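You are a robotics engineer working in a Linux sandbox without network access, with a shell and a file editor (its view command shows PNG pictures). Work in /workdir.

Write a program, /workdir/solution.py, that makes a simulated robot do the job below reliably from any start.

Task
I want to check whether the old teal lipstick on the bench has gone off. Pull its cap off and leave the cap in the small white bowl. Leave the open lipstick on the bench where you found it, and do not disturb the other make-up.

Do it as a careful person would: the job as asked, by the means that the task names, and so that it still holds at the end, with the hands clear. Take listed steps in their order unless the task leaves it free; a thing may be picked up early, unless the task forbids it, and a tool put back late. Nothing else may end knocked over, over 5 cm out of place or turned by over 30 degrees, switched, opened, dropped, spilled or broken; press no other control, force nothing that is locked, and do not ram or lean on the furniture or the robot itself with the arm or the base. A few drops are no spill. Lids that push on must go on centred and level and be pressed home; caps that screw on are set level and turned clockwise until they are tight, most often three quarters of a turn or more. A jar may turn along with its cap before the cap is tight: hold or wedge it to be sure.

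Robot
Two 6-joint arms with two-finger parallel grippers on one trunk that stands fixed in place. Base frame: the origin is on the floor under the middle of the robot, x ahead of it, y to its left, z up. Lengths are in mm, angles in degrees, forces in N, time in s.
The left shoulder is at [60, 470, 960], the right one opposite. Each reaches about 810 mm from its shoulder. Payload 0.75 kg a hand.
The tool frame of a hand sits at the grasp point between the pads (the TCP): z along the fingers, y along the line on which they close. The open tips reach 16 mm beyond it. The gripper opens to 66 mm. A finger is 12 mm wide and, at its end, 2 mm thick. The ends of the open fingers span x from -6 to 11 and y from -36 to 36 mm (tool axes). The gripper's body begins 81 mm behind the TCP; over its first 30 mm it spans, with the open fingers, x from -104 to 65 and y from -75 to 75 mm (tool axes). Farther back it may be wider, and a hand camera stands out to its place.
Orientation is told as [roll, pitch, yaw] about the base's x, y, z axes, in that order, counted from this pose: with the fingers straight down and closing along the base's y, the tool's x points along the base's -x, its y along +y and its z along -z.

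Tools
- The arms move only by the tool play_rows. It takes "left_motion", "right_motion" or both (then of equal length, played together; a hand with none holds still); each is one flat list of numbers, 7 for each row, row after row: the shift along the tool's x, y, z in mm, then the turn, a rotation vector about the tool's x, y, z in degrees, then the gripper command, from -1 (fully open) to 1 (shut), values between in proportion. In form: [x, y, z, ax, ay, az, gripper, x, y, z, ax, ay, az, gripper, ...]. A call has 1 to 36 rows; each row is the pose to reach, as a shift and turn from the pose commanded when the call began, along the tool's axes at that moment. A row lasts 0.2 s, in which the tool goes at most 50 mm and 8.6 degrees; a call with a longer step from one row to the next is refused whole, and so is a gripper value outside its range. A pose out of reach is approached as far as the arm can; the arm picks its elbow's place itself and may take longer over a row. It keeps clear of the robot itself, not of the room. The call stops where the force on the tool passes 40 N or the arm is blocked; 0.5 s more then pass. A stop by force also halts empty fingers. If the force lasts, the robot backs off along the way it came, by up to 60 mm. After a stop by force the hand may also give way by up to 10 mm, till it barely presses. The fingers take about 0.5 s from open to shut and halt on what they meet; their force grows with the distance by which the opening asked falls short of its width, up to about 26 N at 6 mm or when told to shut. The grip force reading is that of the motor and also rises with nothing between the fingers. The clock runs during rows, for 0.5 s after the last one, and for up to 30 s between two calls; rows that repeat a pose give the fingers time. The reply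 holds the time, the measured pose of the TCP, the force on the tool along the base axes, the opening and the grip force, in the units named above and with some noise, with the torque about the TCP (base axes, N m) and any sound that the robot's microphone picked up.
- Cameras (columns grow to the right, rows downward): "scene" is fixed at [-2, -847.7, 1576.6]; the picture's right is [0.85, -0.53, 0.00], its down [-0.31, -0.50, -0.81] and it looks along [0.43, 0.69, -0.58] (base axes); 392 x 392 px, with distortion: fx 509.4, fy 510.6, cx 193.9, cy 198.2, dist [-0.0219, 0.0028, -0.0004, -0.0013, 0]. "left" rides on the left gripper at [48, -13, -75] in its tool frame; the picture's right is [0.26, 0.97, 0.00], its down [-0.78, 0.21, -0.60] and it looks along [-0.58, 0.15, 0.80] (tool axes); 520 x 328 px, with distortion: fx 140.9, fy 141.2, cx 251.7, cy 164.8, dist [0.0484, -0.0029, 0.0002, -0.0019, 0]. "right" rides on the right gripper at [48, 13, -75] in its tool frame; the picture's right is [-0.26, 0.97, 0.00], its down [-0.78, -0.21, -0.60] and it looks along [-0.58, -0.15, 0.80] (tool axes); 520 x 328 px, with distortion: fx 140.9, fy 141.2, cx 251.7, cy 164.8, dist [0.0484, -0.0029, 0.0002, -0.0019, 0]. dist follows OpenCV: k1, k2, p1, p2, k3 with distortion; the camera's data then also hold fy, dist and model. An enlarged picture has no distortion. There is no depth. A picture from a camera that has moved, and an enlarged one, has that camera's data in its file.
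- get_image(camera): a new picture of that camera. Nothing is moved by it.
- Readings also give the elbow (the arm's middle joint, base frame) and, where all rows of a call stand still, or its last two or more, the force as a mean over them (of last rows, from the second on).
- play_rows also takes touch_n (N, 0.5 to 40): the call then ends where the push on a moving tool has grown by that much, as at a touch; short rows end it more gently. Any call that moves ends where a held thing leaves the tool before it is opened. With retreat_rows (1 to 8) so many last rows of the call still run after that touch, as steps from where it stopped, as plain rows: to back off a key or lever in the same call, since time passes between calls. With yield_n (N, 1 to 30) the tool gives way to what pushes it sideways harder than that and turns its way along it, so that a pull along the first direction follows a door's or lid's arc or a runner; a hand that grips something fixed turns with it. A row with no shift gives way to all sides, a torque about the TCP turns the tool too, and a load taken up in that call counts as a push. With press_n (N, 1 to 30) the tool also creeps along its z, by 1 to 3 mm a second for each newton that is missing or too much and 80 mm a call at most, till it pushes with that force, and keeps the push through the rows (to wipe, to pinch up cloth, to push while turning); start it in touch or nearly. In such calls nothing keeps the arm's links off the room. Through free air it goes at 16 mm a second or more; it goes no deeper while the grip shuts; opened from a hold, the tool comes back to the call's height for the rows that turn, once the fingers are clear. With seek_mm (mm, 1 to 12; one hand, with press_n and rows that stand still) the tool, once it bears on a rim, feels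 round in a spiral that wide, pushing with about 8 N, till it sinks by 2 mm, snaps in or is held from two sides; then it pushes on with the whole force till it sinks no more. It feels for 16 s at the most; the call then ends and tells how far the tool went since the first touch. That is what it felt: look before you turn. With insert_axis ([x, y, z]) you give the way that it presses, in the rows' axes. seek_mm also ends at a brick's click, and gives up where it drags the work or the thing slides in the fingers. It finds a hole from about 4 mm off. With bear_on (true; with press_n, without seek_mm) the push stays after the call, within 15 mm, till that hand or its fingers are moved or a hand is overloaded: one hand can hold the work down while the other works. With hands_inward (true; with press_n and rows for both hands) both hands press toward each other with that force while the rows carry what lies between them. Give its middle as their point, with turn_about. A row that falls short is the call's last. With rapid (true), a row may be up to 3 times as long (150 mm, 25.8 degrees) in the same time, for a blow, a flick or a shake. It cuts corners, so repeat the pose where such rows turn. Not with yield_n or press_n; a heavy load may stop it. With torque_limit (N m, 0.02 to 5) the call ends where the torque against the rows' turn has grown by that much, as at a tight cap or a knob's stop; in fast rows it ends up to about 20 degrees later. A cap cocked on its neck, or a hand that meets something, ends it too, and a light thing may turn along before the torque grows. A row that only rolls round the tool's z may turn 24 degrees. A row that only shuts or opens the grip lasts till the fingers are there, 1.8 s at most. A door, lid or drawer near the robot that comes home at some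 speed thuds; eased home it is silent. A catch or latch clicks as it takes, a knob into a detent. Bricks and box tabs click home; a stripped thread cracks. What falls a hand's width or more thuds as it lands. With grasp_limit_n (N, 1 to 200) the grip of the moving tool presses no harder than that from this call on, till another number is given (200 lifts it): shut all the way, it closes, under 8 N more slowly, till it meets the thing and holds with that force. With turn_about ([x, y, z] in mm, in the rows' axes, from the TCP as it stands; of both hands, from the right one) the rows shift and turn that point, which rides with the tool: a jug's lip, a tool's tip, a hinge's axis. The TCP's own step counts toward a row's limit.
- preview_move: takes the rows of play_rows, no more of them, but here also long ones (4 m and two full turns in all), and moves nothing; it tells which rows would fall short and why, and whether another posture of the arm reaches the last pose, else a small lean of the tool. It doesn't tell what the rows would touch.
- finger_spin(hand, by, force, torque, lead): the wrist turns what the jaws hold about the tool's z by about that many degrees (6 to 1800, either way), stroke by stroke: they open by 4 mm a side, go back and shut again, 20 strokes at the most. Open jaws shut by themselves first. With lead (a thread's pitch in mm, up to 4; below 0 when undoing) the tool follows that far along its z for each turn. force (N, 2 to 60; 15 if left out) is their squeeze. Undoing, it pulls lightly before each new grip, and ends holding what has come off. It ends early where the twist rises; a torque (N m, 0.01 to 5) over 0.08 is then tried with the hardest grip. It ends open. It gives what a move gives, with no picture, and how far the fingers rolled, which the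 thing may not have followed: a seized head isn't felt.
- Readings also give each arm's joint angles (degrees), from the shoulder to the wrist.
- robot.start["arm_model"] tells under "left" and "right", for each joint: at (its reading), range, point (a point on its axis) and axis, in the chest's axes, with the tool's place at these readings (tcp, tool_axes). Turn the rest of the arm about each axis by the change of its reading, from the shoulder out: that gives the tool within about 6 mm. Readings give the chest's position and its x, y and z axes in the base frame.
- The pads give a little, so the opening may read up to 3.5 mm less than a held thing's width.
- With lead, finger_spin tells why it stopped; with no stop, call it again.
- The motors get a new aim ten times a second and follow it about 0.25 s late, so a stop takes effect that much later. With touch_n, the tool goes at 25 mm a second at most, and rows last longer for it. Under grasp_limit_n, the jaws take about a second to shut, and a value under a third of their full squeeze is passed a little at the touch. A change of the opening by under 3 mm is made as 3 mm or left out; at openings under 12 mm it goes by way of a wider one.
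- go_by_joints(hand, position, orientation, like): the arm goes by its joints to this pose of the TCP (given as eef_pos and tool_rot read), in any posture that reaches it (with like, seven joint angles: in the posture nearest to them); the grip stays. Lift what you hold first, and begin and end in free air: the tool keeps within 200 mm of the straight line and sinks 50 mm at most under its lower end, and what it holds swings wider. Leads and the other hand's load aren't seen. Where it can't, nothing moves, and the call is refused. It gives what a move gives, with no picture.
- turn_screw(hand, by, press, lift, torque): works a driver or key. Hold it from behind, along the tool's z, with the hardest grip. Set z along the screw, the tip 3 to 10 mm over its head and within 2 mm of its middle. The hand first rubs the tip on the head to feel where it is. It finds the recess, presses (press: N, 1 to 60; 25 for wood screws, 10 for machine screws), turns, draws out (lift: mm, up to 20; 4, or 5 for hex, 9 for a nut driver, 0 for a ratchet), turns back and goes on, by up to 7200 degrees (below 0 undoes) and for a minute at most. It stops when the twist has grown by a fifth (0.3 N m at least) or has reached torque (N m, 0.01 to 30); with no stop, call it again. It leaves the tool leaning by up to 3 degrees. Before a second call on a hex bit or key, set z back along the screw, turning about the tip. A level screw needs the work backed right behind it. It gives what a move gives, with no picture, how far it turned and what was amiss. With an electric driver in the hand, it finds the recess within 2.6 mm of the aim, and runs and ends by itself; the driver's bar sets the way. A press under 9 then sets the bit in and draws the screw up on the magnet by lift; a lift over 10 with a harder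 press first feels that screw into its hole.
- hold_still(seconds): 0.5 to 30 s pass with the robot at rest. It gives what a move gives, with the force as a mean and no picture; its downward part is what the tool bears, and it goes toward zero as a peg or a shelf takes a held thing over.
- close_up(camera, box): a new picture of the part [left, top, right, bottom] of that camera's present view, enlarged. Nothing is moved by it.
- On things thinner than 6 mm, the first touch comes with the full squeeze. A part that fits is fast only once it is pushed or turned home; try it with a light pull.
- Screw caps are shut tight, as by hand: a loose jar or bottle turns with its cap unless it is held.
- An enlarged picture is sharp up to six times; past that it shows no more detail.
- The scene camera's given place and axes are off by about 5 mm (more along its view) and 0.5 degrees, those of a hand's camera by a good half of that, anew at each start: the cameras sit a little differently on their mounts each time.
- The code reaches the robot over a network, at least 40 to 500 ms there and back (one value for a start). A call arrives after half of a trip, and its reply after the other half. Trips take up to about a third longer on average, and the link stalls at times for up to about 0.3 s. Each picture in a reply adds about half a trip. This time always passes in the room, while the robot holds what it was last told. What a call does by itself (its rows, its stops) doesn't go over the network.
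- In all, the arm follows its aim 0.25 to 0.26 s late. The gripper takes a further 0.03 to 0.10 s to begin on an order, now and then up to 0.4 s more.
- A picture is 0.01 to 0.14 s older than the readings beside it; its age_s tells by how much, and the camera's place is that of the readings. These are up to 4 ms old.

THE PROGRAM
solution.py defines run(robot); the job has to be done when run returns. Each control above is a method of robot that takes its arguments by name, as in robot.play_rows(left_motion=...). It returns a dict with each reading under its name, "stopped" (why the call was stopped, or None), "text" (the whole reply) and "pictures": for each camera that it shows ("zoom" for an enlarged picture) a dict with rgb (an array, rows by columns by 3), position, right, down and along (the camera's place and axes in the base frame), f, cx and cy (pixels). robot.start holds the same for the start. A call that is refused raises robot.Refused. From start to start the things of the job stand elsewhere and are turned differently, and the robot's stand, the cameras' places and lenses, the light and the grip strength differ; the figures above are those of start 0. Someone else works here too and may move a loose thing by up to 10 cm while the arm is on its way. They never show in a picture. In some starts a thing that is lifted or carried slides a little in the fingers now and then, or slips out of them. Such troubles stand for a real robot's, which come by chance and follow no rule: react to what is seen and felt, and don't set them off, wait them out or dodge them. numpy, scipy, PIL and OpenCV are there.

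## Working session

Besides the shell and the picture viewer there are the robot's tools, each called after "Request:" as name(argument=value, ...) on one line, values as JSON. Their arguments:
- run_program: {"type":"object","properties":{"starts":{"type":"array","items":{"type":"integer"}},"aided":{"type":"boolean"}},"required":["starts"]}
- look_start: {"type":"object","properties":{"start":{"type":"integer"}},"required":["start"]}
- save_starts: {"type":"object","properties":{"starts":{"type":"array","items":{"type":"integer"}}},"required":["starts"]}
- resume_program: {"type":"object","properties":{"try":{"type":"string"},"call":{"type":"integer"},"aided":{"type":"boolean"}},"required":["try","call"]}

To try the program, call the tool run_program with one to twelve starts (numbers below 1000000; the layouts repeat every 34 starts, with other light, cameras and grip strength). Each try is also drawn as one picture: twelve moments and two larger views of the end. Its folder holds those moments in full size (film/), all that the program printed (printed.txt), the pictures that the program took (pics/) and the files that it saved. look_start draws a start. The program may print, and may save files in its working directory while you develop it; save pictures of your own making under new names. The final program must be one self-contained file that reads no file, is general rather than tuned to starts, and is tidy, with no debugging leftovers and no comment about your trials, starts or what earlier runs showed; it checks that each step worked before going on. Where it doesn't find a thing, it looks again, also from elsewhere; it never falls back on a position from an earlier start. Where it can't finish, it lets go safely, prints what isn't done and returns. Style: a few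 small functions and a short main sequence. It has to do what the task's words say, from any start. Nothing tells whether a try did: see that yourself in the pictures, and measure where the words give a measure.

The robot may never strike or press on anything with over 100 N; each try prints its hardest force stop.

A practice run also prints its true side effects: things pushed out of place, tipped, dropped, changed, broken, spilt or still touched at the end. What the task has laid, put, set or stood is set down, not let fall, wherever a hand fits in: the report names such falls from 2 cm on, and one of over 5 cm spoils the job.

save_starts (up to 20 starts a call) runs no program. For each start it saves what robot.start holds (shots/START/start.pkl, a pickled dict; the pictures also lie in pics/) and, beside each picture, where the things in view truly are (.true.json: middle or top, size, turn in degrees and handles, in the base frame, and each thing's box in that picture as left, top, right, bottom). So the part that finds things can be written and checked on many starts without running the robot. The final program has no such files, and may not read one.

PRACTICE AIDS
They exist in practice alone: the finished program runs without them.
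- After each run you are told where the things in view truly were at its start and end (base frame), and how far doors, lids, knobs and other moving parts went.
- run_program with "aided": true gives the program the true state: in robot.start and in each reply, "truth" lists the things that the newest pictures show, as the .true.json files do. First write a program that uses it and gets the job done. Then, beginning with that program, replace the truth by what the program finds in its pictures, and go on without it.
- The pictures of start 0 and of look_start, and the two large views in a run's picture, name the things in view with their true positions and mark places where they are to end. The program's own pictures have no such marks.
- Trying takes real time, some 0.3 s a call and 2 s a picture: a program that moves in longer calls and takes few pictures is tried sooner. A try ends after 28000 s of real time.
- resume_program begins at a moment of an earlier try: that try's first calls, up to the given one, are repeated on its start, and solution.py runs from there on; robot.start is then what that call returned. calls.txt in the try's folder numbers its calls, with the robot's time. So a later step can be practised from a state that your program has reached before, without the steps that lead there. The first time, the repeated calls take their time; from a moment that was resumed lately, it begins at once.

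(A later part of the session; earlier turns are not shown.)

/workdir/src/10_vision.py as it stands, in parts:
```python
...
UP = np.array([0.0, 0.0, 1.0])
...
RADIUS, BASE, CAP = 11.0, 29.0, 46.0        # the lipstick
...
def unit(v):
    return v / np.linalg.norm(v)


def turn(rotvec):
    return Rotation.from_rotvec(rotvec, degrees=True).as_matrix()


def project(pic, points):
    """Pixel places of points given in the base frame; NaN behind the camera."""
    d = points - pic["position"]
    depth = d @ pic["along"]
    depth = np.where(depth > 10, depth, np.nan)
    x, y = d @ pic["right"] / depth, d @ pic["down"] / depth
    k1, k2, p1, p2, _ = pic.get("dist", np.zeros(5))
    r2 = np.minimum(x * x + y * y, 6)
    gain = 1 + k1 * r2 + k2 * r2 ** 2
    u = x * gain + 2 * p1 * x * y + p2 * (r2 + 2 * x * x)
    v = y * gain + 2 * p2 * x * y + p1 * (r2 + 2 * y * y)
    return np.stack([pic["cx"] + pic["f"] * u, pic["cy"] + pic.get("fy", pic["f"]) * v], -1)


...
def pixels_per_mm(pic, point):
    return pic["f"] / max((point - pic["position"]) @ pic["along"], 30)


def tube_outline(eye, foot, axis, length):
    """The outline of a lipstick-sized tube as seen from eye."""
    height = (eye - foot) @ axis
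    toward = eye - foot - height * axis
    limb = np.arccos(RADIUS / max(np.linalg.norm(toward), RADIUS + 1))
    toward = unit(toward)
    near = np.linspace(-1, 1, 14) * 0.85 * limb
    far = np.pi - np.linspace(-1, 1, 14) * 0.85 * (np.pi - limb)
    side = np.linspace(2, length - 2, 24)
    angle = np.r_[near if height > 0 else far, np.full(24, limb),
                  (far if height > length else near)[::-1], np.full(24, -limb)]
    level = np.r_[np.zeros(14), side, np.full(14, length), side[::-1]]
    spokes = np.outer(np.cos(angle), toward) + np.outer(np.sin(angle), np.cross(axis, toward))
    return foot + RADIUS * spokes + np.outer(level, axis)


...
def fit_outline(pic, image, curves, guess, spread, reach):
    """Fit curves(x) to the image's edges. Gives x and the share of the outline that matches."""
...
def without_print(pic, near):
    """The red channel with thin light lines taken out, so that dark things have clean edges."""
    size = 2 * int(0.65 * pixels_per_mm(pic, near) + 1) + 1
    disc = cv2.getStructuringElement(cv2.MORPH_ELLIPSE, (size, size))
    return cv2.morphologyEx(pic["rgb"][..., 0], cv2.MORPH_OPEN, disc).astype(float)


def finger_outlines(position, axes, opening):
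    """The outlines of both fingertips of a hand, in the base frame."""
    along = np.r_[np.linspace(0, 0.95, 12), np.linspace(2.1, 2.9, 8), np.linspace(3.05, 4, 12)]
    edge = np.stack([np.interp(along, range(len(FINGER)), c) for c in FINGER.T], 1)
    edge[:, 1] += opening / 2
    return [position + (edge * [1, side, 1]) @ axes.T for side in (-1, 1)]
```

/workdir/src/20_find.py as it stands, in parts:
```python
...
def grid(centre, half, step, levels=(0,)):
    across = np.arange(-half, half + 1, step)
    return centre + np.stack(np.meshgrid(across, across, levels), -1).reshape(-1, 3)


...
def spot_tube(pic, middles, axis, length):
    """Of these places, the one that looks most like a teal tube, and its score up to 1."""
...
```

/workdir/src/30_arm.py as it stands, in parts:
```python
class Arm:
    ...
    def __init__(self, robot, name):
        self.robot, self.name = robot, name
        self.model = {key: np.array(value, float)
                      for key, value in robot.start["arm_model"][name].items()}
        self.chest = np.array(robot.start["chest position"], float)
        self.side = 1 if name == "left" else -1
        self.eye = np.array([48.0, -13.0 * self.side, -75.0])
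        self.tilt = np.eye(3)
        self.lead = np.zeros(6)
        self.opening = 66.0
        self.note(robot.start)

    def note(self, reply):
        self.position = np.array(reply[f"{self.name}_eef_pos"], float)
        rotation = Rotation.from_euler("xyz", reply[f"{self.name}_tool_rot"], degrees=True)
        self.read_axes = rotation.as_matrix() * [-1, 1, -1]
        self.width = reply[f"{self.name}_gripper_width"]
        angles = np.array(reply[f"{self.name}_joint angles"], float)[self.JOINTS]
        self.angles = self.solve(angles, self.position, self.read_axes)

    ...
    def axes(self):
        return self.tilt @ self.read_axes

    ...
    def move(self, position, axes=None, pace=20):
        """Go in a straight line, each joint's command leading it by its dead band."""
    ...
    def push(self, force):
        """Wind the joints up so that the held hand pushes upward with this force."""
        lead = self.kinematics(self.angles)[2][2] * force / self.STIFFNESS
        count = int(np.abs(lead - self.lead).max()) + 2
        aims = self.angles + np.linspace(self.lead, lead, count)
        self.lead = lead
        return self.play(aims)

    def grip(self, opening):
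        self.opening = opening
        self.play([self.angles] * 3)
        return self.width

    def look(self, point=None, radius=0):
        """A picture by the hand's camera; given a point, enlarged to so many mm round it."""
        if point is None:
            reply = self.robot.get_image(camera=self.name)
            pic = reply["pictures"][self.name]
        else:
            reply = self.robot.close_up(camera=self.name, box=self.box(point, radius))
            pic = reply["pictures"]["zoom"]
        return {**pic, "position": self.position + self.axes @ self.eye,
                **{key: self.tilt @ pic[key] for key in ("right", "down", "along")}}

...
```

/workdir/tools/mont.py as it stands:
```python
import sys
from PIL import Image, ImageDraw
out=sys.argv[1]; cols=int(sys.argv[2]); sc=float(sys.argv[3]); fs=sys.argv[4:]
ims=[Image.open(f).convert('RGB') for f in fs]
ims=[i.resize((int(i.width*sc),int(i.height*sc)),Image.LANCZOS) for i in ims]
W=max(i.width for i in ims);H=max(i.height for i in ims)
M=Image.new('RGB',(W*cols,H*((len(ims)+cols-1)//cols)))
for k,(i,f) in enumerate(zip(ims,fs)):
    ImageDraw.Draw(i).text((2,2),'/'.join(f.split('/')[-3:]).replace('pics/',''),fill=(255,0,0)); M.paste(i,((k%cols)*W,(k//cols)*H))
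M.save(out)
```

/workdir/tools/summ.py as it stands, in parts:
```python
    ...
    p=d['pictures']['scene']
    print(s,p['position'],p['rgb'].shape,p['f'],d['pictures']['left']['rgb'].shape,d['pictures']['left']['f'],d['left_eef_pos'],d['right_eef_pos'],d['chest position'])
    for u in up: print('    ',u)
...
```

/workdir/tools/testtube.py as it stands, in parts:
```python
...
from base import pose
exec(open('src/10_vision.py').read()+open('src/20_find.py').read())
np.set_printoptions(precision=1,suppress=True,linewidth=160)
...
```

```bash
cd /workdir; python - <<'E'
import re
s=open('src/30_arm.py').read()
i=s.index("    def look(self")
s=s[:i]+'''    def camera(self, pic):
        return {**pic, "position": self.position + self.axes @ self.eye,
                **{key: self.axes @ axis for key, axis in self.sight.items()}}

    def look(self, points=None):
        """A picture by the hand's camera, enlarged to the given points."""
        if points is None:
            return self.camera(self.robot.get_image(camera=self.name)["pictures"][self.name])
        box = box_round(self.camera(self.lens), points)
        return self.camera(self.robot.close_up(camera=self.name, box=box)["pictures"]["zoom"])

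    def place_eye(self, pic):
        """Correct the camera's place on the hand by where it sees the fingertips."""
        shift, match = fit_outline(
            pic, pic["rgb"][..., 0].astype(float),
            lambda x: finger_outlines(self.position + self.axes @ x, self.axes, self.width),
            np.zeros(3), 5, 9)
        if match > 0.7:
            self.eye -= shift
        return self.camera(pic)

    def level(self, point, upright):
        """Take this seen direction to be straight up. Gives the seen point's place after that."""
        fix = turn(np.degrees(np.cross(upright, UP)))
        self.tilt = fix @ self.tilt
        return self.position + fix @ (point - self.position)
'''
s=s.replace('''        self.note(robot.start)
''','''        self.note(robot.start)
        self.lens = robot.start["pictures"][name]
        self.sight = {key: self.axes.T @ self.lens[key] for key in ("right", "down", "along")}
''')
open('src/30_arm.py','w').write(s)
s=open('src/10_vision.py').read()
s=s.replace('''def project(pic''','''def turn_between(old, new):
    return Rotation.from_matrix(new @ old.T).as_rotvec(degrees=True)


def project(pic''')
s=s.replace('''def tube_outline(eye, foot, axis, length):
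    """The outline of a lipstick-sized tube as seen from eye."""''','''def box_round(pic, points):
    """The part of the picture that holds these points."""
    size = np.array(pic["rgb"].shape[1::-1])
    pixels = np.clip(np.nan_to_num(project(pic, points)), 0, size)
    low, high = pixels.min(0), pixels.max(0)
    half = size * np.clip(np.max((high - low) / size) / 2, 0.09, 0.45)
    middle = np.clip((low + high) / 2, half + 1, size - half - 1)
    return np.r_[middle - half, middle + half].round().tolist()


def tube_outline(eye, foot, axis, length, with_top=True):
    """The outline of a lipstick-sized tube as seen from eye."""''')
s=s.replace('''    angle = np.r_[near if height > 0 else far, np.full(24, limb),
                  (far if height > length else near)[::-1], np.full(24, -limb)]
    level = np.r_[np.zeros(14), side, np.full(14, length), side[::-1]]
    spokes = np.outer(np.cos(angle), toward) + np.outer(np.sin(angle), np.cross(axis, toward))
    return foot + RADIUS * spokes + np.outer(level, axis)
''','''    angle = np.r_[np.full(24, -limb), near if height > 0 else far, np.full(24, limb),
                  (far if height > length else near)[::-1]]
    level = np.r_[side[::-1], np.zeros(14), side, np.full(14, length)]
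    spokes = np.outer(np.cos(angle), toward) + np.outer(np.sin(angle), np.cross(axis, toward))
    return (foot + RADIUS * spokes + np.outer(level, axis))[:None if with_top else -14]
''')
open('src/10_vision.py','w').write(s)
import numpy as np,pickle
for k in range(34):
    d=pickle.load(open(f'shots/{k}/start.pkl','rb')); print(d['chest position'],np.abs(np.array(d['chest axes'])-np.eye(3)).max(),d['left_eef_pos'],d['right_eef_pos'],d['left_tool_rot'],d['right_tool_rot'])
E
```

```text
[-0.0, 0.1, 960.0] 0.0 [337.1, 107.7, 1011.6] [263.4, -121.8, 1085.1] [0.5, 0.5, 0.0] [-0.6, 0.3, 0.0]
[-0.1, -0.2, 959.8] 0.0002 [329.9, 129.4, 987.6] [321.5, -147.5, 1004.3] [0.6, 0.4, -0.1] [-0.5, 0.4, 0.0]
[0.0, 0.0, 959.8] 0.0 [266.7, 115.7, 1071.3] [324.5, -142.2, 1047.8] [0.7, 0.4, 0.0] [-0.4, 0.4, 0.1]
[0.0, -0.1, 960.0] 0.0 [335.7, 112.8, 1020.2] [324.0, -141.6, 1011.5] [0.5, 0.5, -0.1] [-0.4, 0.5, 0.1]
[0.1, 0.1, 960.0] 0.0 [375.9, 183.3, 1013.8] [326.6, -137.7, 1034.8] [0.5, 0.4, -0.1] [-0.6, 0.3, 0.1]
[0.1, -0.0, 960.1] 0.0 [326.1, 138.7, 1055.2] [324.8, -141.6, 1010.2] [0.6, 0.4, 0.0] [-0.6, 0.3, 0.1]
[0.0, 0.1, 960.0] 0.0 [267.9, 111.9, 1064.6] [319.7, -151.9, 1038.7] [0.5, 0.3, -0.1] [-0.3, 0.3, 0.1]
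[0.0, 0.0, 959.9] 0.0 [367.7, 199.6, 982.8] [376.4, -182.5, 989.8] [0.5, 0.5, -0.1] [-0.4, 0.5, 0.1]
[0.2, 0.1, 960.0] 0.0 [322.3, 147.4, 1029.0] [269.5, -107.0, 1074.3] [0.5, 0.4, -0.1] [-0.5, 0.5, 0.1]
[0.1, -0.1, 959.9] 0.0004 [374.2, 186.5, 994.3] [392.6, -143.3, 960.4] [0.5, 0.5, 0.0] [-0.5, 0.4, 0.1]
[-0.1, 0.0, 959.9] 0.0 [265.7, 116.9, 1087.0] [277.6, -84.1, 1054.6] [0.5, 0.3, 0.0] [-0.7, 0.4, 0.1]
[0.0, 0.1, 959.9] 0.0 [281.7, 70.7, 1051.5] [313.8, -165.0, 1064.8] [0.7, 0.3, -0.1] [-0.5, 0.4, 0.1]
[-0.1, -0.1, 959.9] 0.0004 [313.5, 165.4, 1039.5] [312.4, -167.3, 1064.0] [0.5, 0.4, 0.0] [-0.5, 0.3, 0.0]
[0.1, 0.1, 960.0] 0.0 [330.8, 126.2, 1028.5] [333.5, -118.9, 1031.8] [0.5, 0.6, 0.0] [-0.6, 0.4, 0.1]
[-0.0, 0.1, 960.1] 0.0 [370.8, 194.0, 1021.8] [388.5, -154.3, 984.2] [0.5, 0.5, 0.0] [-0.6, 0.5, 0.0]
[0.2, 0.1, 959.9] 0.0 [367.4, 200.5, 1022.2] [320.3, -151.9, 1019.6] [0.5, 0.4, 0.0] [-0.5, 0.3, 0.0]
[0.1, 0.1, 959.9] 0.0 [328.2, 133.4, 1058.7] [316.1, -160.2, 1060.1] [0.6, 0.4, -0.1] [-0.6, 0.4, 0.1]
[-0.2, -0.0, 960.0] 0.0 [334.9, 115.0, 1018.9] [384.0, -240.2, 1051.1] [0.5, 0.3, -0.1] [-0.4, 0.6, 0.0]
[0.1, -0.1, 960.0] 0.0 [319.9, 152.9, 1048.5] [386.1, -158.6, 984.4] [0.5, 0.4, -0.1] [-0.4, 0.6, 0.2]
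[0.0, 0.1, 960.1] 0.0 [319.0, 154.4, 1048.6] [335.9, -112.0, 1047.4] [0.5, 0.3, -0.1] [-0.6, 0.4, 0.1]
[-0.1, 0.0, 960.0] 0.0 [274.7, 93.9, 1082.0] [324.2, -142.0, 1036.5] [0.7, 0.4, -0.1] [-0.4, 0.5, 0.1]
[0.1, 0.0, 960.0] 0.0 [271.1, 103.7, 1077.8] [324.4, -142.3, 1031.4] [0.7, 0.4, -0.1] [-0.3, 0.3, 0.1]
[0.0, 0.1, 959.8] 0.0 [304.5, 181.7, 1076.1] [329.0, -131.3, 997.6] [0.5, 0.4, 0.0] [-0.6, 0.4, 0.0]
[0.0, 0.0, 960.1] 0.0 [279.8, 76.1, 1071.5] [265.9, -114.7, 1078.1] [0.7, 0.4, -0.1] [-0.5, 0.3, 0.1]
[0.1, -0.2, 960.0] 0.0002 [332.8, 120.8, 1010.3] [277.3, -86.1, 1048.2] [0.6, 0.4, -0.1] [-0.6, 0.4, 0.1]
[0.2, -0.1, 960.2] 0.0 [334.3, 117.5, 1035.2] [384.9, -162.9, 982.6] [0.7, 0.5, 0.0] [-0.6, 0.5, 0.2]
[0.0, -0.0, 960.0] 0.0 [358.3, 215.8, 1009.3] [327.2, -135.5, 1027.4] [0.5, 0.5, 0.0] [-0.5, 0.4, 0.1]
[-0.1, 0.1, 959.9] 0.0 [374.1, 187.4, 1021.9] [328.6, -132.0, 1029.5] [0.4, 0.5, -0.2] [-0.5, 0.4, 0.0]
[0.1, -0.1, 960.1] 0.0 [278.7, 80.6, 1050.1] [399.1, -259.4, 1001.2] [0.7, 0.3, -0.1] [-0.4, 0.5, 0.0]
[-0.0, -0.1, 960.2] 0.0 [277.6, 84.7, 1071.9] [265.5, -116.8, 1078.2] [0.6, 0.3, 0.0] [-0.5, 0.2, 0.0]
[-0.1, -0.1, 960.0] 0.0004 [318.7, 155.8, 1062.5] [274.1, -95.3, 1068.4] [0.5, 0.4, 0.0] [-0.6, 0.3, 0.1]
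[0.1, -0.2, 960.1] 0.0 [330.0, 129.3, 1026.1] [330.2, -127.6, 1038.2] [0.6, 0.4, -0.1] [-0.6, 0.4, 0.1]
[0.0, 0.2, 960.1] 0.0 [265.4, 118.0, 1084.2] [332.7, -121.3, 1005.9] [0.6, 0.3, 0.0] [-0.5, 0.4, 0.0]
[-0.2, -0.1, 959.9] 0.0 [323.9, 143.4, 1025.5] [327.7, -133.5, 1018.4] [0.5, 0.3, 0.0] [-0.4, 0.4, 0.1]
```

```bash
cd /workdir; cat > src/40_main.py <<'E'


class Unfinished(Exception):
    """A step could not be done."""


LENGTH = BASE + CAP
HOLDS = {"left": (42, 6), "right": (35, 57)}    # slope of the fingers, height of their tips
TIP = np.array([8.5, 0.0, 16.0])                # the lower corner of the fingertips


def hold_pose(arm, foot, slope, height):
    """The pose whose fingertips are so high over foot, from the arm's own side as reach allows."""
    shoulder = arm.chest + arm.model["point"][1]
    for azimuth in range(85, 30, -5):
        axes = (turn(-arm.side * azimuth * UP) @ turn([0, slope - 90, 0])) * [-1, 1, -1]
        position = foot + height * UP - axes @ TIP
        if np.linalg.norm(position - 200 * axes[:, 2] - shoulder) < 582:
            break
    return position, axes


def stand_off(arm, foot):
    position, axes = hold_pose(arm, foot, *HOLDS[arm.name])
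    position = position - 70 * axes[:, 2]
    position[2] = foot[2] + 140
    arm.move(position, axes)


def fit_tube(arm, foot, length, reach, whole=True):
    """Measure a standing tube that is within reach of foot, and level the arm by it."""
    middle = foot + length / 2 * UP
    pic = arm.look(grid(middle, RADIUS + reach, 2 * (RADIUS + reach), np.array([-1, 1]) * (length / 2 + reach)))
    lean = 5 if reach > 6 else 1.5
    x, match = fit_outline(
        pic, without_print(pic, middle),
        lambda x: [tube_outline(pic["position"], x[:3], unit(np.r_[x[3:], 57.3]), length, whole)],
        np.r_[foot, 0, 0], [2 * reach] * 3 + [lean] * 2, reach * pixels_per_mm(pic, middle))
    if match < 0.7:
        return None
    return arm.level(x[:3], unit(np.r_[x[3:], 57.3]))


def find_lipstick(arm, near):
    pic = arm.place_eye(arm.look())
    middle, score = spot_tube(pic, grid(near + LENGTH / 2 * UP, 130, 3, (-10, 0, 10)), UP, LENGTH)
    if score < 0.35:
        return None
    return fit_tube(arm, middle - LENGTH / 2 * UP, LENGTH, 10)


def close_in(arm, foot):
    """Bring the open fingers round the lipstick, looking after each step."""
    whole = arm.name == "right"
    for back in (25, 0, 0, 0, 0):
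        position, axes = hold_pose(arm, foot, *HOLDS[arm.name])
        error = axes.T @ (position - arm.position)
        if abs(error[1]) < 1 and np.linalg.norm(error) < 2:
            break
        arm.move(position - back * axes[:, 2], axes)
        foot = fit_tube(arm, foot, LENGTH if whole else 45, 6 if back else 4, whole)
        if foot is None:
            return None
    return foot


def pull_cap(left, right):
    height = right.position[2]
    for force in np.arange(6, 38, 3):
        left.push(-max(force - 7, 3))
        right.push(force)
        if right.position[2] > height + 12:
            break
    left.push(0)


def run(robot):
    left, right = Arm(robot, "left"), Arm(robot, "right")
    scene = robot.start["pictures"]["scene"]
    middle, _ = spot_tube(scene, grid(np.array([530, 0, BENCH + LENGTH / 2]), 200, 4), UP, LENGTH)
    foot = middle - LENGTH / 2 * UP
    stand_off(left, foot)
    stand_off(right, foot)
    left_foot = find_lipstick(left, foot)
    right_foot = find_lipstick(right, foot)
    right_foot = close_in(right, right_foot)
    right.grip(0)
    left_foot = close_in(left, left_foot)
    left.grip(0)
    pull_cap(left, right)
    right.move(np.r_[right.position[:2], max(right_foot[2] + 115, right.position[2])])
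    right.move(right.position - [0, 60, 0])
    right.look(); left.look()
E
cat > src/90_dev.py <<'E'


# ---- development only ----
import pickle as _pk
np.set_printoptions(precision=1, suppress=True, linewidth=200)
_run, _fit, _LOG, _N = run, fit_outline, [], [0]


def _tru(r):
    out = []
    for t in r.get("truth") or []:
        if (t["name"] in ("lipstick", "lipstick cap") and min(t["size"]) >= 21.5 and max(t["size"]) < 70) or t["name"] == "small bowl":
            out.append(f"{t['name'].split()[-1]}{t['centre']} t{t.get('tilt')} z{t.get('foot_top_z')}")
    return " ".join(out)


class _Spy:
    def __init__(s, robot):
        s.r, s.start, s.Refused, s.n = robot, robot.start, robot.Refused, 0

    def __getattr__(s, name):
        def call(**k):
            import sys
            r = getattr(s.r, name)(**k)
            s.n += 1
            f = sys._getframe(1); who = []
            while f and f.f_code.co_name != "run":
                who.append(f.f_code.co_name); f = f.f_back
            who = "<".join(w for w in who if w not in ("play",))
            if name == "play_rows":
                for h in ("left", "right"):
                    if h + "_motion" in k:
                        ex = [l for l in r["text"].split("\n") if not l.startswith(("left_", "right_", "chest", "time", "left joints", "right joints"))]
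                        print(f"[{s.n}] t={r['time']} {who} {h[0].upper()} p={r[h+'_eef_pos']} r={r[h+'_tool_rot']} F={r[h+'_ft_force']} w={r[h+'_gripper_width']} g={r[h+'_gripper_force']}", r["stopped"] or "", ex or "")
            else:
                print(f"[{s.n}] {who} {name} {k.get('camera')} {_tru(r)}")
            return r
        return call


def fit_outline(pic, image, curves, guess, spread, reach):
    x, q = _fit(pic, image, curves, guess, spread, reach)
    _N[0] += 1
    print(f"    fit{_N[0]} {x} d={x - guess} match {q:.2f}")
    v = np.ascontiguousarray(pic["rgb"][..., ::-1])
    for c, col in ((curves(np.array(guess, float)), (255, 100, 0)), (curves(x), (0, 0, 255))):
        for u in np.clip(np.nan_to_num(project(pic, np.vstack(c))), -9, 999):
            cv2.circle(v, (int(round(u[0])), int(round(u[1]))), 0, col, -1)
    cv2.imwrite("fit%02d.png" % _N[0], v)
    return x, q


_move, _look, _push = Arm.move, Arm.look, Arm.push


def _m(self, position, axes=None, *a, **k):
    ok = _move(self, position, axes, *a, **k)
    print("    err", self.position - position, "" if axes is None else turn_between(axes, self.axes), "tilt", turn_between(np.eye(3), self.tilt))
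    return ok


def _l(self, *a, **k):
    pic = _look(self, *a, **k)
    _LOG.append(dict(n=self.robot.n, name=self.name, pic=pic, position=self.position, axes=self.axes, width=self.width))
    return pic


def _p(self, force):
    ok = _push(self, force)
    print("    push", force)
    if _WATCH and self.name == "right":
        self.robot.get_image(camera="left")
    return ok


_WATCH = True
Arm.move, Arm.look, Arm.push = _m, _l, _p


def run(robot):
    print("START", _tru(robot.start))
    try:
        _run(_Spy(robot))
    finally:
        _pk.dump(_LOG, open("log.pkl", "wb"))
E
cat > tools/build.sh <<'E'
#!/bin/bash
cd /workdir
if [ "$1" = final ]; then cat src/[1-8]*.py > solution.py; else cat src/[1-9]*.py > solution.py; fi
python -m py_compile solution.py && wc -l solution.py
E
chmod +x tools/build.sh; tools/build.sh
cat > /tmp/fake.py <<'E'
import pickle,sys,time
sys.path.insert(0,'/workdir')
import solution as S, numpy as np
class R:
    start=pickle.load(open('/workdir/shots/8/start.pkl','rb')); Refused=Exception
    def play_rows(s,**k):
        for v in k.values():
            a=np.reshape(v,(-1,7));d=np.diff(np.vstack([np.zeros(7),a]),axis=0);print(len(a),np.linalg.norm(d[:,:3],axis=1).max(),np.linalg.norm(d[:,3:6],axis=1).max(),a[-1])
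        return s.start
for h in('left','right'):
    a=S.Arm(R(),h);t=time.time();S.stand_off(a,np.array([530,-7,735.]));print(time.time()-t,a.lead,S.hold_pose(a,np.array([530,-7,735.]),*S.HOLDS[h]))
E
python /tmp/fake.py
```

```text
486 solution.py
25 17.972895987628355 6.397592610943725 [-204.2  -96.8  158.7   35.8  -38.8   79.3   -1. ]
    err [-202.6   96.4  154. ] [36.2 38.6 79.6] tilt [0. 0. 0.]
0.05387568473815918 [-0.1  0.8 -0.3  0.1  0.1  0. ] (array([529.5,  -0.8, 758. ]), array([[-0.1,  1. ,  0.1],
       [ 0.7,  0.1, -0.7],
       [-0.7,  0. , -0.7]]))
26 24.258318533766644 6.180147308042915 [-257.1   35.5  203.4  -40.9  -44.5  -77.6   -1. ]
    err [-254.8  -34.7  199.3] [-41.3  44.3 -77.9] tilt [0. 0. 0.]
0.05463838577270508 [-0.1  0.8 -0.3  0.1  0.1  0. ] (array([529.3, -15.2, 808.1]), array([[-0. , -1. ,  0.1],
       [-0.6,  0.1,  0.8],
       [-0.8,  0. , -0.6]]))
```

Request:
run_program(starts=[8], aided=true)

```text
start 8: the program ran to its end; ended at 62 s after 66 calls; force stops 1, the hardest at 40 N; side effects: drawer old was pushed out of place; drawer old is still touched; drawer old/cap is still touched; picture: runs/011_start8/film.png
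truly, at the start (base frame, mm): lipstick middle [530.0, -7.0, 749.0], turned -45.0 degrees; small bowl middle [588.0, -141.0, 756.0], turned 47.0 degrees; lipstick middle [523.0, 184.0, 745.0], turned -7.0 degrees; lipstick middle [523.0, 129.0, 744.0], turned -111.0 degrees; lipstick cap middle [530.0, -7.0, 787.0], turned -45.0 degrees; lipstick cap middle [527.0, 221.0, 745.0], turned -7.0 degrees; lipstick cap middle [558.0, 115.0, 744.0], turned -111.0 degrees; lipstick middle [568.0, 289.0, 745.0], turned -78.0 degrees; left bench drawer middle [334.0, 217.0, 631.0], slid to 0.0 (shut 0.0, open 320.0); lip cream tube middle [481.0, 399.0, 745.0], turned -123.0 degrees; lip cream tube cap middle [525.0, 370.0, 745.0], turned -123.0 degrees; lipstick middle [624.0, 69.0, 745.0], turned -64.0 degrees; lipstick cap middle [605.0, 296.0, 745.0], turned -78.0 degrees; lipstick cap middle [658.0, 86.0, 745.0], turned -64.0 degrees
truly, at the end (base frame, mm): lipstick middle [517.0, -27.0, 762.0], turned -51.0 degrees; small bowl middle [588.0, -141.0, 756.0], turned 47.0 degrees; lipstick cap middle [518.0, -52.0, 790.0], turned -48.0 degrees; lipstick middle [624.0, 69.0, 745.0], turned -64.0 degrees; lipstick cap middle [558.0, 115.0, 744.0], turned -111.0 degrees; lipstick cap middle [658.0, 86.0, 745.0], turned -64.0 degrees; lip gloss middle [757.0, -45.0, 743.0], turned -72.0 degrees; lipstick cap middle [751.0, 85.0, 745.0], turned -173.0 degrees; lipstick middle [747.0, 122.0, 745.0], turned -173.0 degrees; lip gloss cap middle [779.0, -38.0, 743.0], turned -72.0 degrees; liquid lipstick middle [814.0, -145.0, 743.0], turned -21.0 degrees; lip gloss middle [837.0, 10.0, 743.0], turned -115.0 degrees; liquid lipstick cap middle [823.0, -124.0, 743.0],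 turned -21.0 degrees; lip liner cap middle [740.0, 220.0, 741.0], turned -131.0 degrees; lipstick cap middle [605.0, 296.0, 745.0], turned -78.0 degrees; left bench drawer middle [334.0, 217.0, 631.0], slid to 0.0 (shut 0.0, open 320.0)
truly, parts that move: left bench drawer slides from 0 (shut) to 320 (open) mm: 0 at the start, 0 to 0 on the way, 0 at the end
 t0 z[735.0, 776.0] cap[533.0, -7.0, 794.0] t1 z[771.0, 817.0]
[53] t=51.6 push<_p<pull_cap L p=[527.8, -1.3, 763.0] r=[1.5, -46.9, -86.3] F=[-8.5, 5.4, -0.5] w=20.6 g=33.1  
    push -23
[54] t=52.7 push<_p<pull_cap R p=[545.0, -20.3, 829.4] r=[9.6, -57.2, 76.9] F=[-4.6, -2.4, -0.7] w=21.4 g=32.8  
    push 30
[55] _p<pull_cap get_image left lipstick[532.0, -7.0, 757.0] t1 z[742.0, 771.0] bowl[588.0, -141.0, 756.0] t0 z[735.0, 776.0] cap[533.0, -7.0, 794.0] t1 z[771.0, 817.0]
[56] t=53.9 push<_p<pull_cap L p=[528.1, -1.4, 763.4] r=[1.6, -46.9, -86.3] F=[-6.0, 3.9, -0.4] w=20.6 g=32.8  
    push -26
[57] t=54.9 push<_p<pull_cap R p=[545.3, -20.2, 830.2] r=[9.5, -57.2, 77.0] F=[-3.4, -1.8, -0.5] w=21.4 g=33.3  
    push 33
[58] _p<pull_cap get_image left lipstick[533.0, -7.0, 757.0] t1 z[743.0, 771.0] bowl[588.0, -141.0, 756.0] t0 z[735.0, 776.0] cap[533.0, -7.0, 795.0] t1 z[771.0, 818.0]
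[59] t=56.1 push<_p<pull_cap L p=[528.4, -1.4, 763.4] r=[1.7, -47.0, -86.4] F=[-5.6, 2.8, -0.6] w=20.6 g=33.0  
    push -29
[60] t=57.1 push<_p<pull_cap R p=[545.5, -20.3, 830.5] r=[9.4, -57.2, 77.0] F=[-3.1, -2.6, -0.5] w=21.4 g=32.6  
    push 36
[61] _p<pull_cap get_image left lipstick[533.0, -7.0, 757.0] t1 z[743.0, 772.0] bowl[588.0, -141.0, 756.0] t0 z[735.0, 776.0] cap[533.0, -7.0, 795.0] t1 z[772.0, 818.0]
[62] t=58.3 push<_p<pull_cap L p=[528.7, -1.4, 763.7] r=[1.7, -47.0, -86.4] F=[-1.8, 1.1, -1.9] w=20.6 g=33.1  
    push 0
[63] t=60.1 move<_m R p=[541.7, -24.8, 833.7] r=[10.7, -55.1, 76.5] F=[-15.5, -8.0, -0.1] w=21.4 g=33.2 stopped in row 4 (right hand): the force on the tool passed its limit at 40 N (the readings are from after the stop); the commanded pose is now the measured one ['stops so far: 1, the hardest at 40 N', 'stopped in row 4 (right hand): the force on the tool passed its limit at 40 N (the readings are from after the stop); the commanded pose is now the measured one']
    err [ -3.8  -4.5 -29. ]  tilt [-2.8 -5.1 -0. ]
[64] t=61.7 move<_m R p=[532.1, -74.5, 823.0] r=[13.1, -55.0, 75.1] F=[20.8, 19.6, -14.6] w=21.1 g=32.1  ['stops so far: 1, the hardest at 40 N']
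    err [ -9.6  10.3 -10.7]  tilt [-2.8 -5.1 -0. ]
[65] look<_l get_image right lipstick[517.0, -27.0, 762.0] t41 z[741.0, 782.0] bowl[588.0, -141.0, 756.0] t0 z[735.0, 776.0] cap[518.0, -52.0, 790.0] t41 z[763.0, 818.0]
[66] look<_l get_image left lipstick[517.0, -27.0, 762.0] t41 z[741.0, 782.0] bowl[588.0, -141.0, 756.0] t0 z[735.0, 776.0] cap[518.0, -52.0, 790.0] t41 z[763.0, 818.0]
```

```bash
cd /workdir; cut -c1-260 runs/011_start8/printed.txt | head -110; python tools/mont.py view/a.png 4 1 runs/011_start8/fit*.png
```

```text
START lipstick[530.0, -7.0, 749.0] t0 z[735.0, 763.0] bowl[588.0, -141.0, 756.0] t0 z[735.0, 776.0] cap[530.0, -7.0, 787.0] t0 z[764.0, 810.0]
[1] t=5.7 move<_m<stand_off L p=[536.3, 68.7, 872.1] r=[-1.1, -47.7, -84.1] F=[-19.5, 8.3, 2.6] w=66.0 g=0.1  
    err [-0.6 -1.3 -2.9] [0.2 0.8 0.1] tilt [0. 0. 0.]
[2] t=11.6 move<_m<stand_off R p=[534.3, -52.8, 870.0] r=[1.5, -54.9, 83.8] F=[-17.2, -8.5, 3.1] w=66.0 g=0.1  
    err [-2.   0.5 -5. ] [-0.   0.9  0. ] tilt [0. 0. 0.]
[3] look<_l<find_lipstick get_image left lipstick[530.0, -7.0, 749.0] t0 z[735.0, 763.0] bowl[588.0, -141.0, 756.0] t0 z[735.0, 776.0] cap[530.0, -7.0, 787.0] t0 z[764.0, 810.0]
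    fit1 [ 0.9 -1.7 -2.5] d=[ 0.9 -1.7 -2.5] match 0.95
[4] look<_l<fit_tube<find_lipstick close_up left lipstick[530.0, -7.0, 749.0] t0 z[735.0, 763.0] bowl[588.0, -141.0, 756.0] t0 z[735.0, 776.0] cap[530.0, -7.0, 787.0] t0 z[764.0, 810.0]
    fit2 [528.4  -6.  726.6  -1.1  -3.5] d=[ 2.4  7.   1.6 -1.1 -3.5] match 0.95
[5] look<_l<find_lipstick get_image right lipstick[530.0, -7.0, 749.0] t0 z[735.0, 763.0] bowl[588.0, -141.0, 756.0] t0 z[735.0, 776.0] cap[530.0, -7.0, 787.0] t0 z[764.0, 810.0]
    fit3 [-3.3  0.8 -1.4] d=[-3.3  0.8 -1.4] match 1.00
[6] look<_l<fit_tube<find_lipstick close_up right lipstick[530.0, -7.0, 749.0] t0 z[735.0, 763.0] bowl[588.0, -141.0, 756.0] t0 z[735.0, 776.0] cap[530.0, -7.0, 787.0] t0 z[764.0, 810.0]
    fit4 [534.4  -4.9 748.6   5.   -3.3] d=[-3.6  5.1  3.6  5.  -3.3] match 0.92
[7] t=13.9 move<_m<close_in R p=[543.3, -40.7, 833.3] r=[9.4, -57.4, 77.5] F=[-18.4, -9.1, 5.2] w=66.0 g=0.0  
    err [ 0.8 -0.2 -0.7] [-0.1 -0.1  0.3] tilt [-3.3 -5.   0. ]
[8] look<_l<fit_tube<close_in close_up right lipstick[530.0, -7.0, 749.0] t0 z[735.0, 763.0] bowl[588.0, -141.0, 756.0] t0 z[735.0, 776.0] cap[530.0, -7.0, 787.0] t0 z[764.0, 810.0]
    fit5 [545.6 -10.9 746.7  -0.2   0. ] d=[ 0.6  1.   0.2 -0.2  0. ] match 0.83
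[9] t=15.6 move<_m<close_in R p=[543.9, -19.7, 820.5] r=[9.3, -57.7, 77.3] F=[-17.6, -12.2, 6.2] w=66.0 g=0.0  
    err [-0.7 -0.6  0.6] [ 0.2 -0.1  0.1] tilt [-3.2 -4.7  0. ]
[10] look<_l<fit_tube<close_in close_up right lipstick[530.0, -7.0, 749.0] t0 z[735.0, 763.0] bowl[588.0, -141.0, 756.0] t0 z[735.0, 776.0] cap[530.0, -7.0, 787.0] t0 z[764.0, 810.0]
    fit6 [543.  -13.9 748.1   0.3   0.4] d=[-2.3 -3.   1.3  0.3  0.4] match 0.91
[11] t=17.2 move<_m<close_in R p=[542.8, -22.1, 816.5] r=[9.9, -56.5, 76.7] F=[13.1, 7.7, -6.2] w=66.0 g=0.1  
    err [ 0.2 -0.5 -4.7] [-0.5  0.2 -0.2] tilt [-2.8 -5.  -0. ]
[12] look<_l<fit_tube<close_in close_up right lipstick[530.0, -7.0, 749.0] t0 z[735.0, 763.0] bowl[588.0, -141.0, 756.0] t0 z[735.0, 776.0] cap[530.0, -7.0, 787.0] t0 z[764.0, 810.0]
    fit7 [543.4 -13.5 748.1   0.1   0.3] d=[ 0.  -0.1 -0.   0.1  0.3] match 0.95
[13] t=18.9 move<_m<close_in R p=[542.0, -21.3, 817.3] r=[10.1, -56.5, 76.5] F=[20.4, 11.8, -9.2] w=66.0 g=0.1  
    err [-0.7  0.1 -3.9] [-0.2  0.3 -0.2] tilt [-2.6 -5.1 -0. ]
[14] look<_l<fit_tube<close_in close_up right lipstick[530.0, -7.0, 749.0] t0 z[735.0, 763.0] bowl[588.0, -141.0, 756.0] t0 z[735.0, 776.0] cap[530.0, -7.0, 787.0] t0 z[764.0, 810.0]
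    fit8 [543.4 -13.1 748.    0.2   0.2] d=[-0.   0.1 -0.1  0.2  0.2] match 0.95
[15] t=20.5 move<_m<close_in R p=[543.4, -20.2, 821.9] r=[10.1, -56.6, 76.5] F=[10.7, 7.4, -7.8] w=66.0 g=0.0  
    err [0.5 0.9 0.7] [ 0.1  0.1 -0.2] tilt [-2.4 -5.3 -0. ]
[16] look<_l<fit_tube<close_in close_up right lipstick[530.0, -7.0, 749.0] t0 z[735.0, 763.0] bowl[588.0, -141.0, 756.0] t0 z[735.0, 776.0] cap[530.0, -7.0, 787.0] t0 z[764.0, 810.0]
    fit9 [543.5 -12.5 747.8  -0.1  -0.5] d=[-0.1  0.4 -0.3 -0.1 -0.5] match 0.93
[17] t=22.2 grip R p=[543.5, -20.3, 823.1] r=[9.9, -56.6, 76.7] F=[7.1, 5.6, -3.0] w=21.4 g=32.6  
[18] t=24.2 move<_m<close_in L p=[523.3, 11.0, 769.7] r=[2.3, -44.6, -86.9] F=[-15.8, 12.7, 6.0] w=66.0 g=0.1  
    err [-0.1  1.1 -1.7] [-0.  -0.2 -0.2] tilt [-3.5  1.1  0. ]
[19] look<_l<fit_tube<close_in close_up left lipstick[531.0, -7.0, 751.0] t1 z[736.0, 765.0] bowl[588.0, -141.0, 756.0] t0 z[735.0, 776.0] cap[531.0, -7.0, 788.0] t1 z[765.0, 812.0]
    fit10 [526.8  -9.3 731.8   1.2  -4.1] d=[ 1.2  5.5  0.1  1.2 -4.1] match 0.76
[20] t=25.9 move<_m<close_in L p=[528.1, -5.3, 757.3] r=[1.1, -40.3, -85.8] F=[-20.8, 15.5, 6.7] w=66.0 g=0.1  
    err [1.1 0.5 0.9] [ 0.1 -0.2 -0.1] tilt [-7.6 -0.1 -0.1]
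[21] look<_l<fit_tube<close_in close_up left lipstick[531.0, -7.0, 751.0] t1 z[737.0, 766.0] bowl[588.0, -141.0, 756.0] t0 z[735.0, 776.0] cap[532.0, -7.0, 789.0] t1 z[766.0, 812.0]
    fit11 [528.1  -9.8 736.   -0.3   0.2] d=[ 0.6  2.2  2.6 -0.3  0.2] match 0.81
[22] t=27.5 move<_m<close_in L p=[524.4, -4.0, 751.3] r=[0.4, -40.5, -85.2] F=[23.5, -17.5, -9.5] w=66.0 g=0.0  
    err [-3.1 -0.5 -7.7] [ 0.1  0.6 -0. ] tilt [-7.4  0.2 -0.1]
[23] look<_l<fit_tube<close_in close_up left lipstick[531.0, -7.0, 752.0] t1 z[738.0, 767.0] bowl[588.0, -141.0, 756.0] t0 z[735.0, 776.0] cap[532.0, -7.0, 790.0] t1 z[767.0, 813.0]
    fit12 [528.3 -12.5 736.3  -0.4   5.3] d=[ 0.3 -2.8  0.3 -0.4  5.3] match 0.85
[24] t=29.2 move<_m<close_in L p=[527.5, -3.6, 754.3] r=[0.7, -45.4, -85.2] F=[23.0, -15.5, -12.0] w=66.0 g=0.0  
    err [-0.2  1.3 -4.3] [0.5 0.3 0.3] tilt [-2.1  0.6 -0. ]
[25] look<_l<fit_tube<close_in close_up left lipstick[532.0, -7.0, 753.0] t1 z[738.0, 767.0] bowl[588.0, -141.0, 756.0] t0 z[735.0, 776.0] cap[532.0, -7.0, 791.0] t1 z[767.0, 814.0]
    fit13 [527.7  -8.  736.5  -0.1   0.7] d=[-0.6  3.   0.9 -0.1  0.7] match 0.85
[26] t=30.8 move<_m<close_in L p=[527.1, -2.1, 760.9] r=[0.8, -46.7, -85.7] F=[21.5, -15.8, -11.6] w=66.0 g=0.0  
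    err [ 0.  -0.5  1.5] [-0.1  0.2 -0.1] tilt [-1.4  0.7 -0. ]
[27] look<_l<fit_tube<close_in close_up left lipstick[532.0, -7.0, 754.0] t1 z[739.0, 768.0] bowl[588.0, -141.0, 756.0] t0 z[735.0, 776.0] cap[532.0, -7.0, 791.0] t1 z[768.0, 814.0]
    fit14 [528.1  -7.7 737.1  -0.   -0.1] d=[ 0.5  0.1  0.7 -0.  -0.1] match 0.85
[28] t=32.7 grip L p=[527.1, -1.4, 760.5] r=[1.3, -46.9, -86.0] F=[6.2, -5.5, -2.2] w=20.9 g=33.2  
[29] t=33.7 push<_p<pull_cap L p=[527.2, -1.3, 760.8] r=[1.3, -46.8, -86.0] F=[0.9, -0.8, 0.1] w=20.9 g=33.6  
    push -3
[30] t=34.8 push<_p<pull_cap R p=[544.6, -20.0, 828.3] r=[9.5, -56.9, 77.0] F=[10.6, 4.7, -1.9] w=21.4 g=33.2  
    push 6
[31] _p<pull_cap get_image left lipstick[532.0, -7.0, 755.0] t1 z[740.0, 769.0] bowl[588.0, -141.0, 756.0] t0 z[735.0, 776.0] cap[532.0, -7.0, 793.0] t1 z[769.0, 816.0]
[32] t=36.0 push<_p<pull_cap L p=[527.5, -1.1, 761.6] r=[1.4, -46.9, -86.1] F=[1.0, 0.0, -0.3] w=20.9 g=33.1  
    push -3
[33] t=37.0 push<_p<pull_cap R p=[544.7, -20.0, 828.6] r=[9.6, -57.1, 76.9] F=[5.5, 1.8, -1.2] w=21.4 g=33.1  
    push 9
[34] _p<pull_cap get_image left lipstick[532.0, -7.0, 755.0] t1 z[741.0, 770.0] bowl[588.0, -141.0, 756.0] t0 z[735.0, 776.0] cap[533.0, -7.0, 793.0] t1 z[770.0, 816.0]
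[35] t=38.2 push<_p<pull_cap L p=[527.6, -1.1, 761.8] r=[1.5, -46.9, -86.2] F=[0.3, -0.6, 0.1] w=20.9 g=33.0  
    push -5
[36] t=39.2 push<_p<pull_cap R p=[544.8, -20.1, 828.6] r=[9.6, -57.1, 76.9] F=[5.8, 2.4, -1.0] w=21.4 g=32.4  
    push 12
[37] _p<pull_cap get_image left lipstick[532.0, -6.0, 755.0] t1 z[741.0, 770.0] bowl[588.0, -141.0, 756.0] t0 z[735.0, 776.0] cap[533.0, -7.0, 793.0] t1 z[770.0, 816.0]
[38] t=40.4 push<_p<pull_cap L p=[527.7, -1.4, 762.2] r=[1.5, -46.9, -86.2] F=[1.4, -1.0, -0.4] w=20.9 g=32.9  
    push -8
[39] t=41.4 push<_p<pull_cap R p=[544.9, -20.1, 828.8] r=[9.6, -57.1, 76.9] F=[5.4, 1.8, -0.7] w=21.4 g=33.0  
    push 15
[40] _p<pull_cap get_image left lipstick[532.0, -6.0, 756.0] t1 z[741.0, 770.0] bowl[588.0, -141.0, 756.0] t0 z[735.0, 776.0] cap[533.0, -7.0, 793.0] t1 z[770.0, 817.0]
[41] t=42.6 push<_p<pull_cap L p=[527.8, -1.4, 762.4] r=[1.5, -46.9, -86.2] F=[0.8, -0.9, -0.4] w=20.9 g=33.3  
    push -11
[42] t=43.6 push<_p<pull_cap R p=[544.9, -20.1, 829.0] r=[9.6, -57.1, 76.9] F=[5.2, 1.1, -0.4] w=21.4 g=32.9  
    push 18
[43] _p<pull_cap get_image left lipstick[532.0, -6.0, 756.0] t1 z[741.0, 770.0] bowl[588.0, -141.0, 756.0] t0 z[735.0, 776.0] cap[533.0, -7.0, 794.0] t1 z[770.0, 817.0]
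[44] t=44.8 push<_p<pull_cap L p=[527.8, -1.4, 762.6] r=[1.5, -46.9, -86.2] F=[1.5, -1.4, -2.2] w=20.9 g=32.9  
    push -14
[45] t=45.9 push<_p<pull_cap R p=[545.0, -20.1, 828.9] r=[9.6, -57.2, 76.9] F=[8.0, 4.9, -0.3] w=21.4 g=33.6  
    push 21
[46] _p<pull_cap get_image left lipstick[532.0, -6.0, 756.0] t1 z[742.0, 771.0] bowl[588.0, -141.0, 756.0] t0 z[735.0, 776.0] cap[533.0, -7.0, 794.0] t1 z[770.0, 817.0]
[47] t=47.1 push<_p<pull_cap L p=[527.8, -1.4, 762.7] r=[1.5, -46.9, -86.3] F=[6.6, -4.6, -4.2] w=20.9 g=32.9  
    push -17
[48] t=48.1 push<_p<pull_cap R p=[544.9, -20.1, 829.0] r=[9.6, -57.2, 76.9] F=[7.0, 3.5, -0.8] w=21.4 g=33.2  
    push 24
[49] _p<pull_cap get_image left lipstick[532.0, -6.0, 756.0] t1 z[742.0, 771.0] bowl[588.0, -141.0, 756.0] t0 z[735.0, 776.0] cap[533.0, -7.0, 794.0] t1 z[771.0, 817.0]
[50] t=49.3 push<_p<pull_cap L p=[527.9, -1.2, 762.9] r=[1.5, -46.9, -86.2] F=[4.9, -4.6, -4.3] w=20.9 g=33.5  
    push -20
[51] t=50.3 push<_p<pull_cap R p=[544.8, -20.2, 829.1] r=[9.6, -57.2, 76.8] F=[8.5, 5.2, -2.3] w=21.4 g=33.5  
    push 27
[52] _p<pull_cap get_image left lipstick[532.0, -7.0, 756.0] t1 z[742.0, 771.0] bowl[588.0, -141.0, 756.0] t0 z[735.0, 776.0] cap[533.0, -7.0, 794.0] t1 z[771.0, 817.0]
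[53] t=51.6 push<_p<pull_cap L p=[527.8, -1.3, 763.0] r=[1.5, -46.9, -86.3] F=[-8.5, 5.4, -0.5] w=20.6 g=33.1  
    push -23
[54] t=52.7 push<_p<pull_cap R p=[545.0, -20.3, 829.4] r=[9.6, -57.2, 76.9] F=[-4.6, -2.4, -0.7] w=21.4 g=32.8  
    push 30
[55] _p<pull_cap get_image left lipstick[532.0, -7.0, 757.0] t1 z[742.0, 771.0] bowl[588.0, -141.0, 756.0] t0 z[735.0, 776.0] cap[533.0, -7.0, 794.0] t1 z[771.0, 817.0]
[56] t=53.9 push<_p<pull_cap L p=[528.1, -1.4, 763.4] r=[1.6, -46.9, -86.3] F=[-6.0, 3.9, -0.4] w=20.6 g=32.8  
    push -26
[57] t=54.9 push<_p<pull_cap R p=[545.3, -20.2, 830.2] r=[9.5, -57.2, 77.0] F=[-3.4, -1.8, -0.5] w=21.4 g=33.3  
    push 33
[58] _p<pull_cap get_image left lipstick[533.0, -7.0, 757.0] t1 z[743.0, 771.0] bowl[588.0, -141.0, 756.0] t0 z[735.0, 776.0] cap[533.0, -7.0, 795.0] t1 z[771.0, 818.0]
[59] t=56.1 push<_p<pull_cap L p=[528.4, -1.4, 763.4] r=[1.7, -47.0, -86.4] F=[-5.6, 2.8, -0.6] w=20.6 g=33.0  
    push -29
[60] t=57.1 push<_p<pull_cap R p=[545.5, -20.3, 830.5] r=[9.4, -57.2, 77.0] F=[-3.1, -2.6, -0.5] w=21.4 g=32.6  
    push 36
[61] _p<pull_cap get_image left lipstick[533.0, -7.0, 757.0] t1 z[743.0, 772.0] bowl[588.0, -141.0, 756.0] t0 z[735.0, 776.0] cap[533.0, -7.0, 795.0] t1 z[772.0, 818.0]
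```

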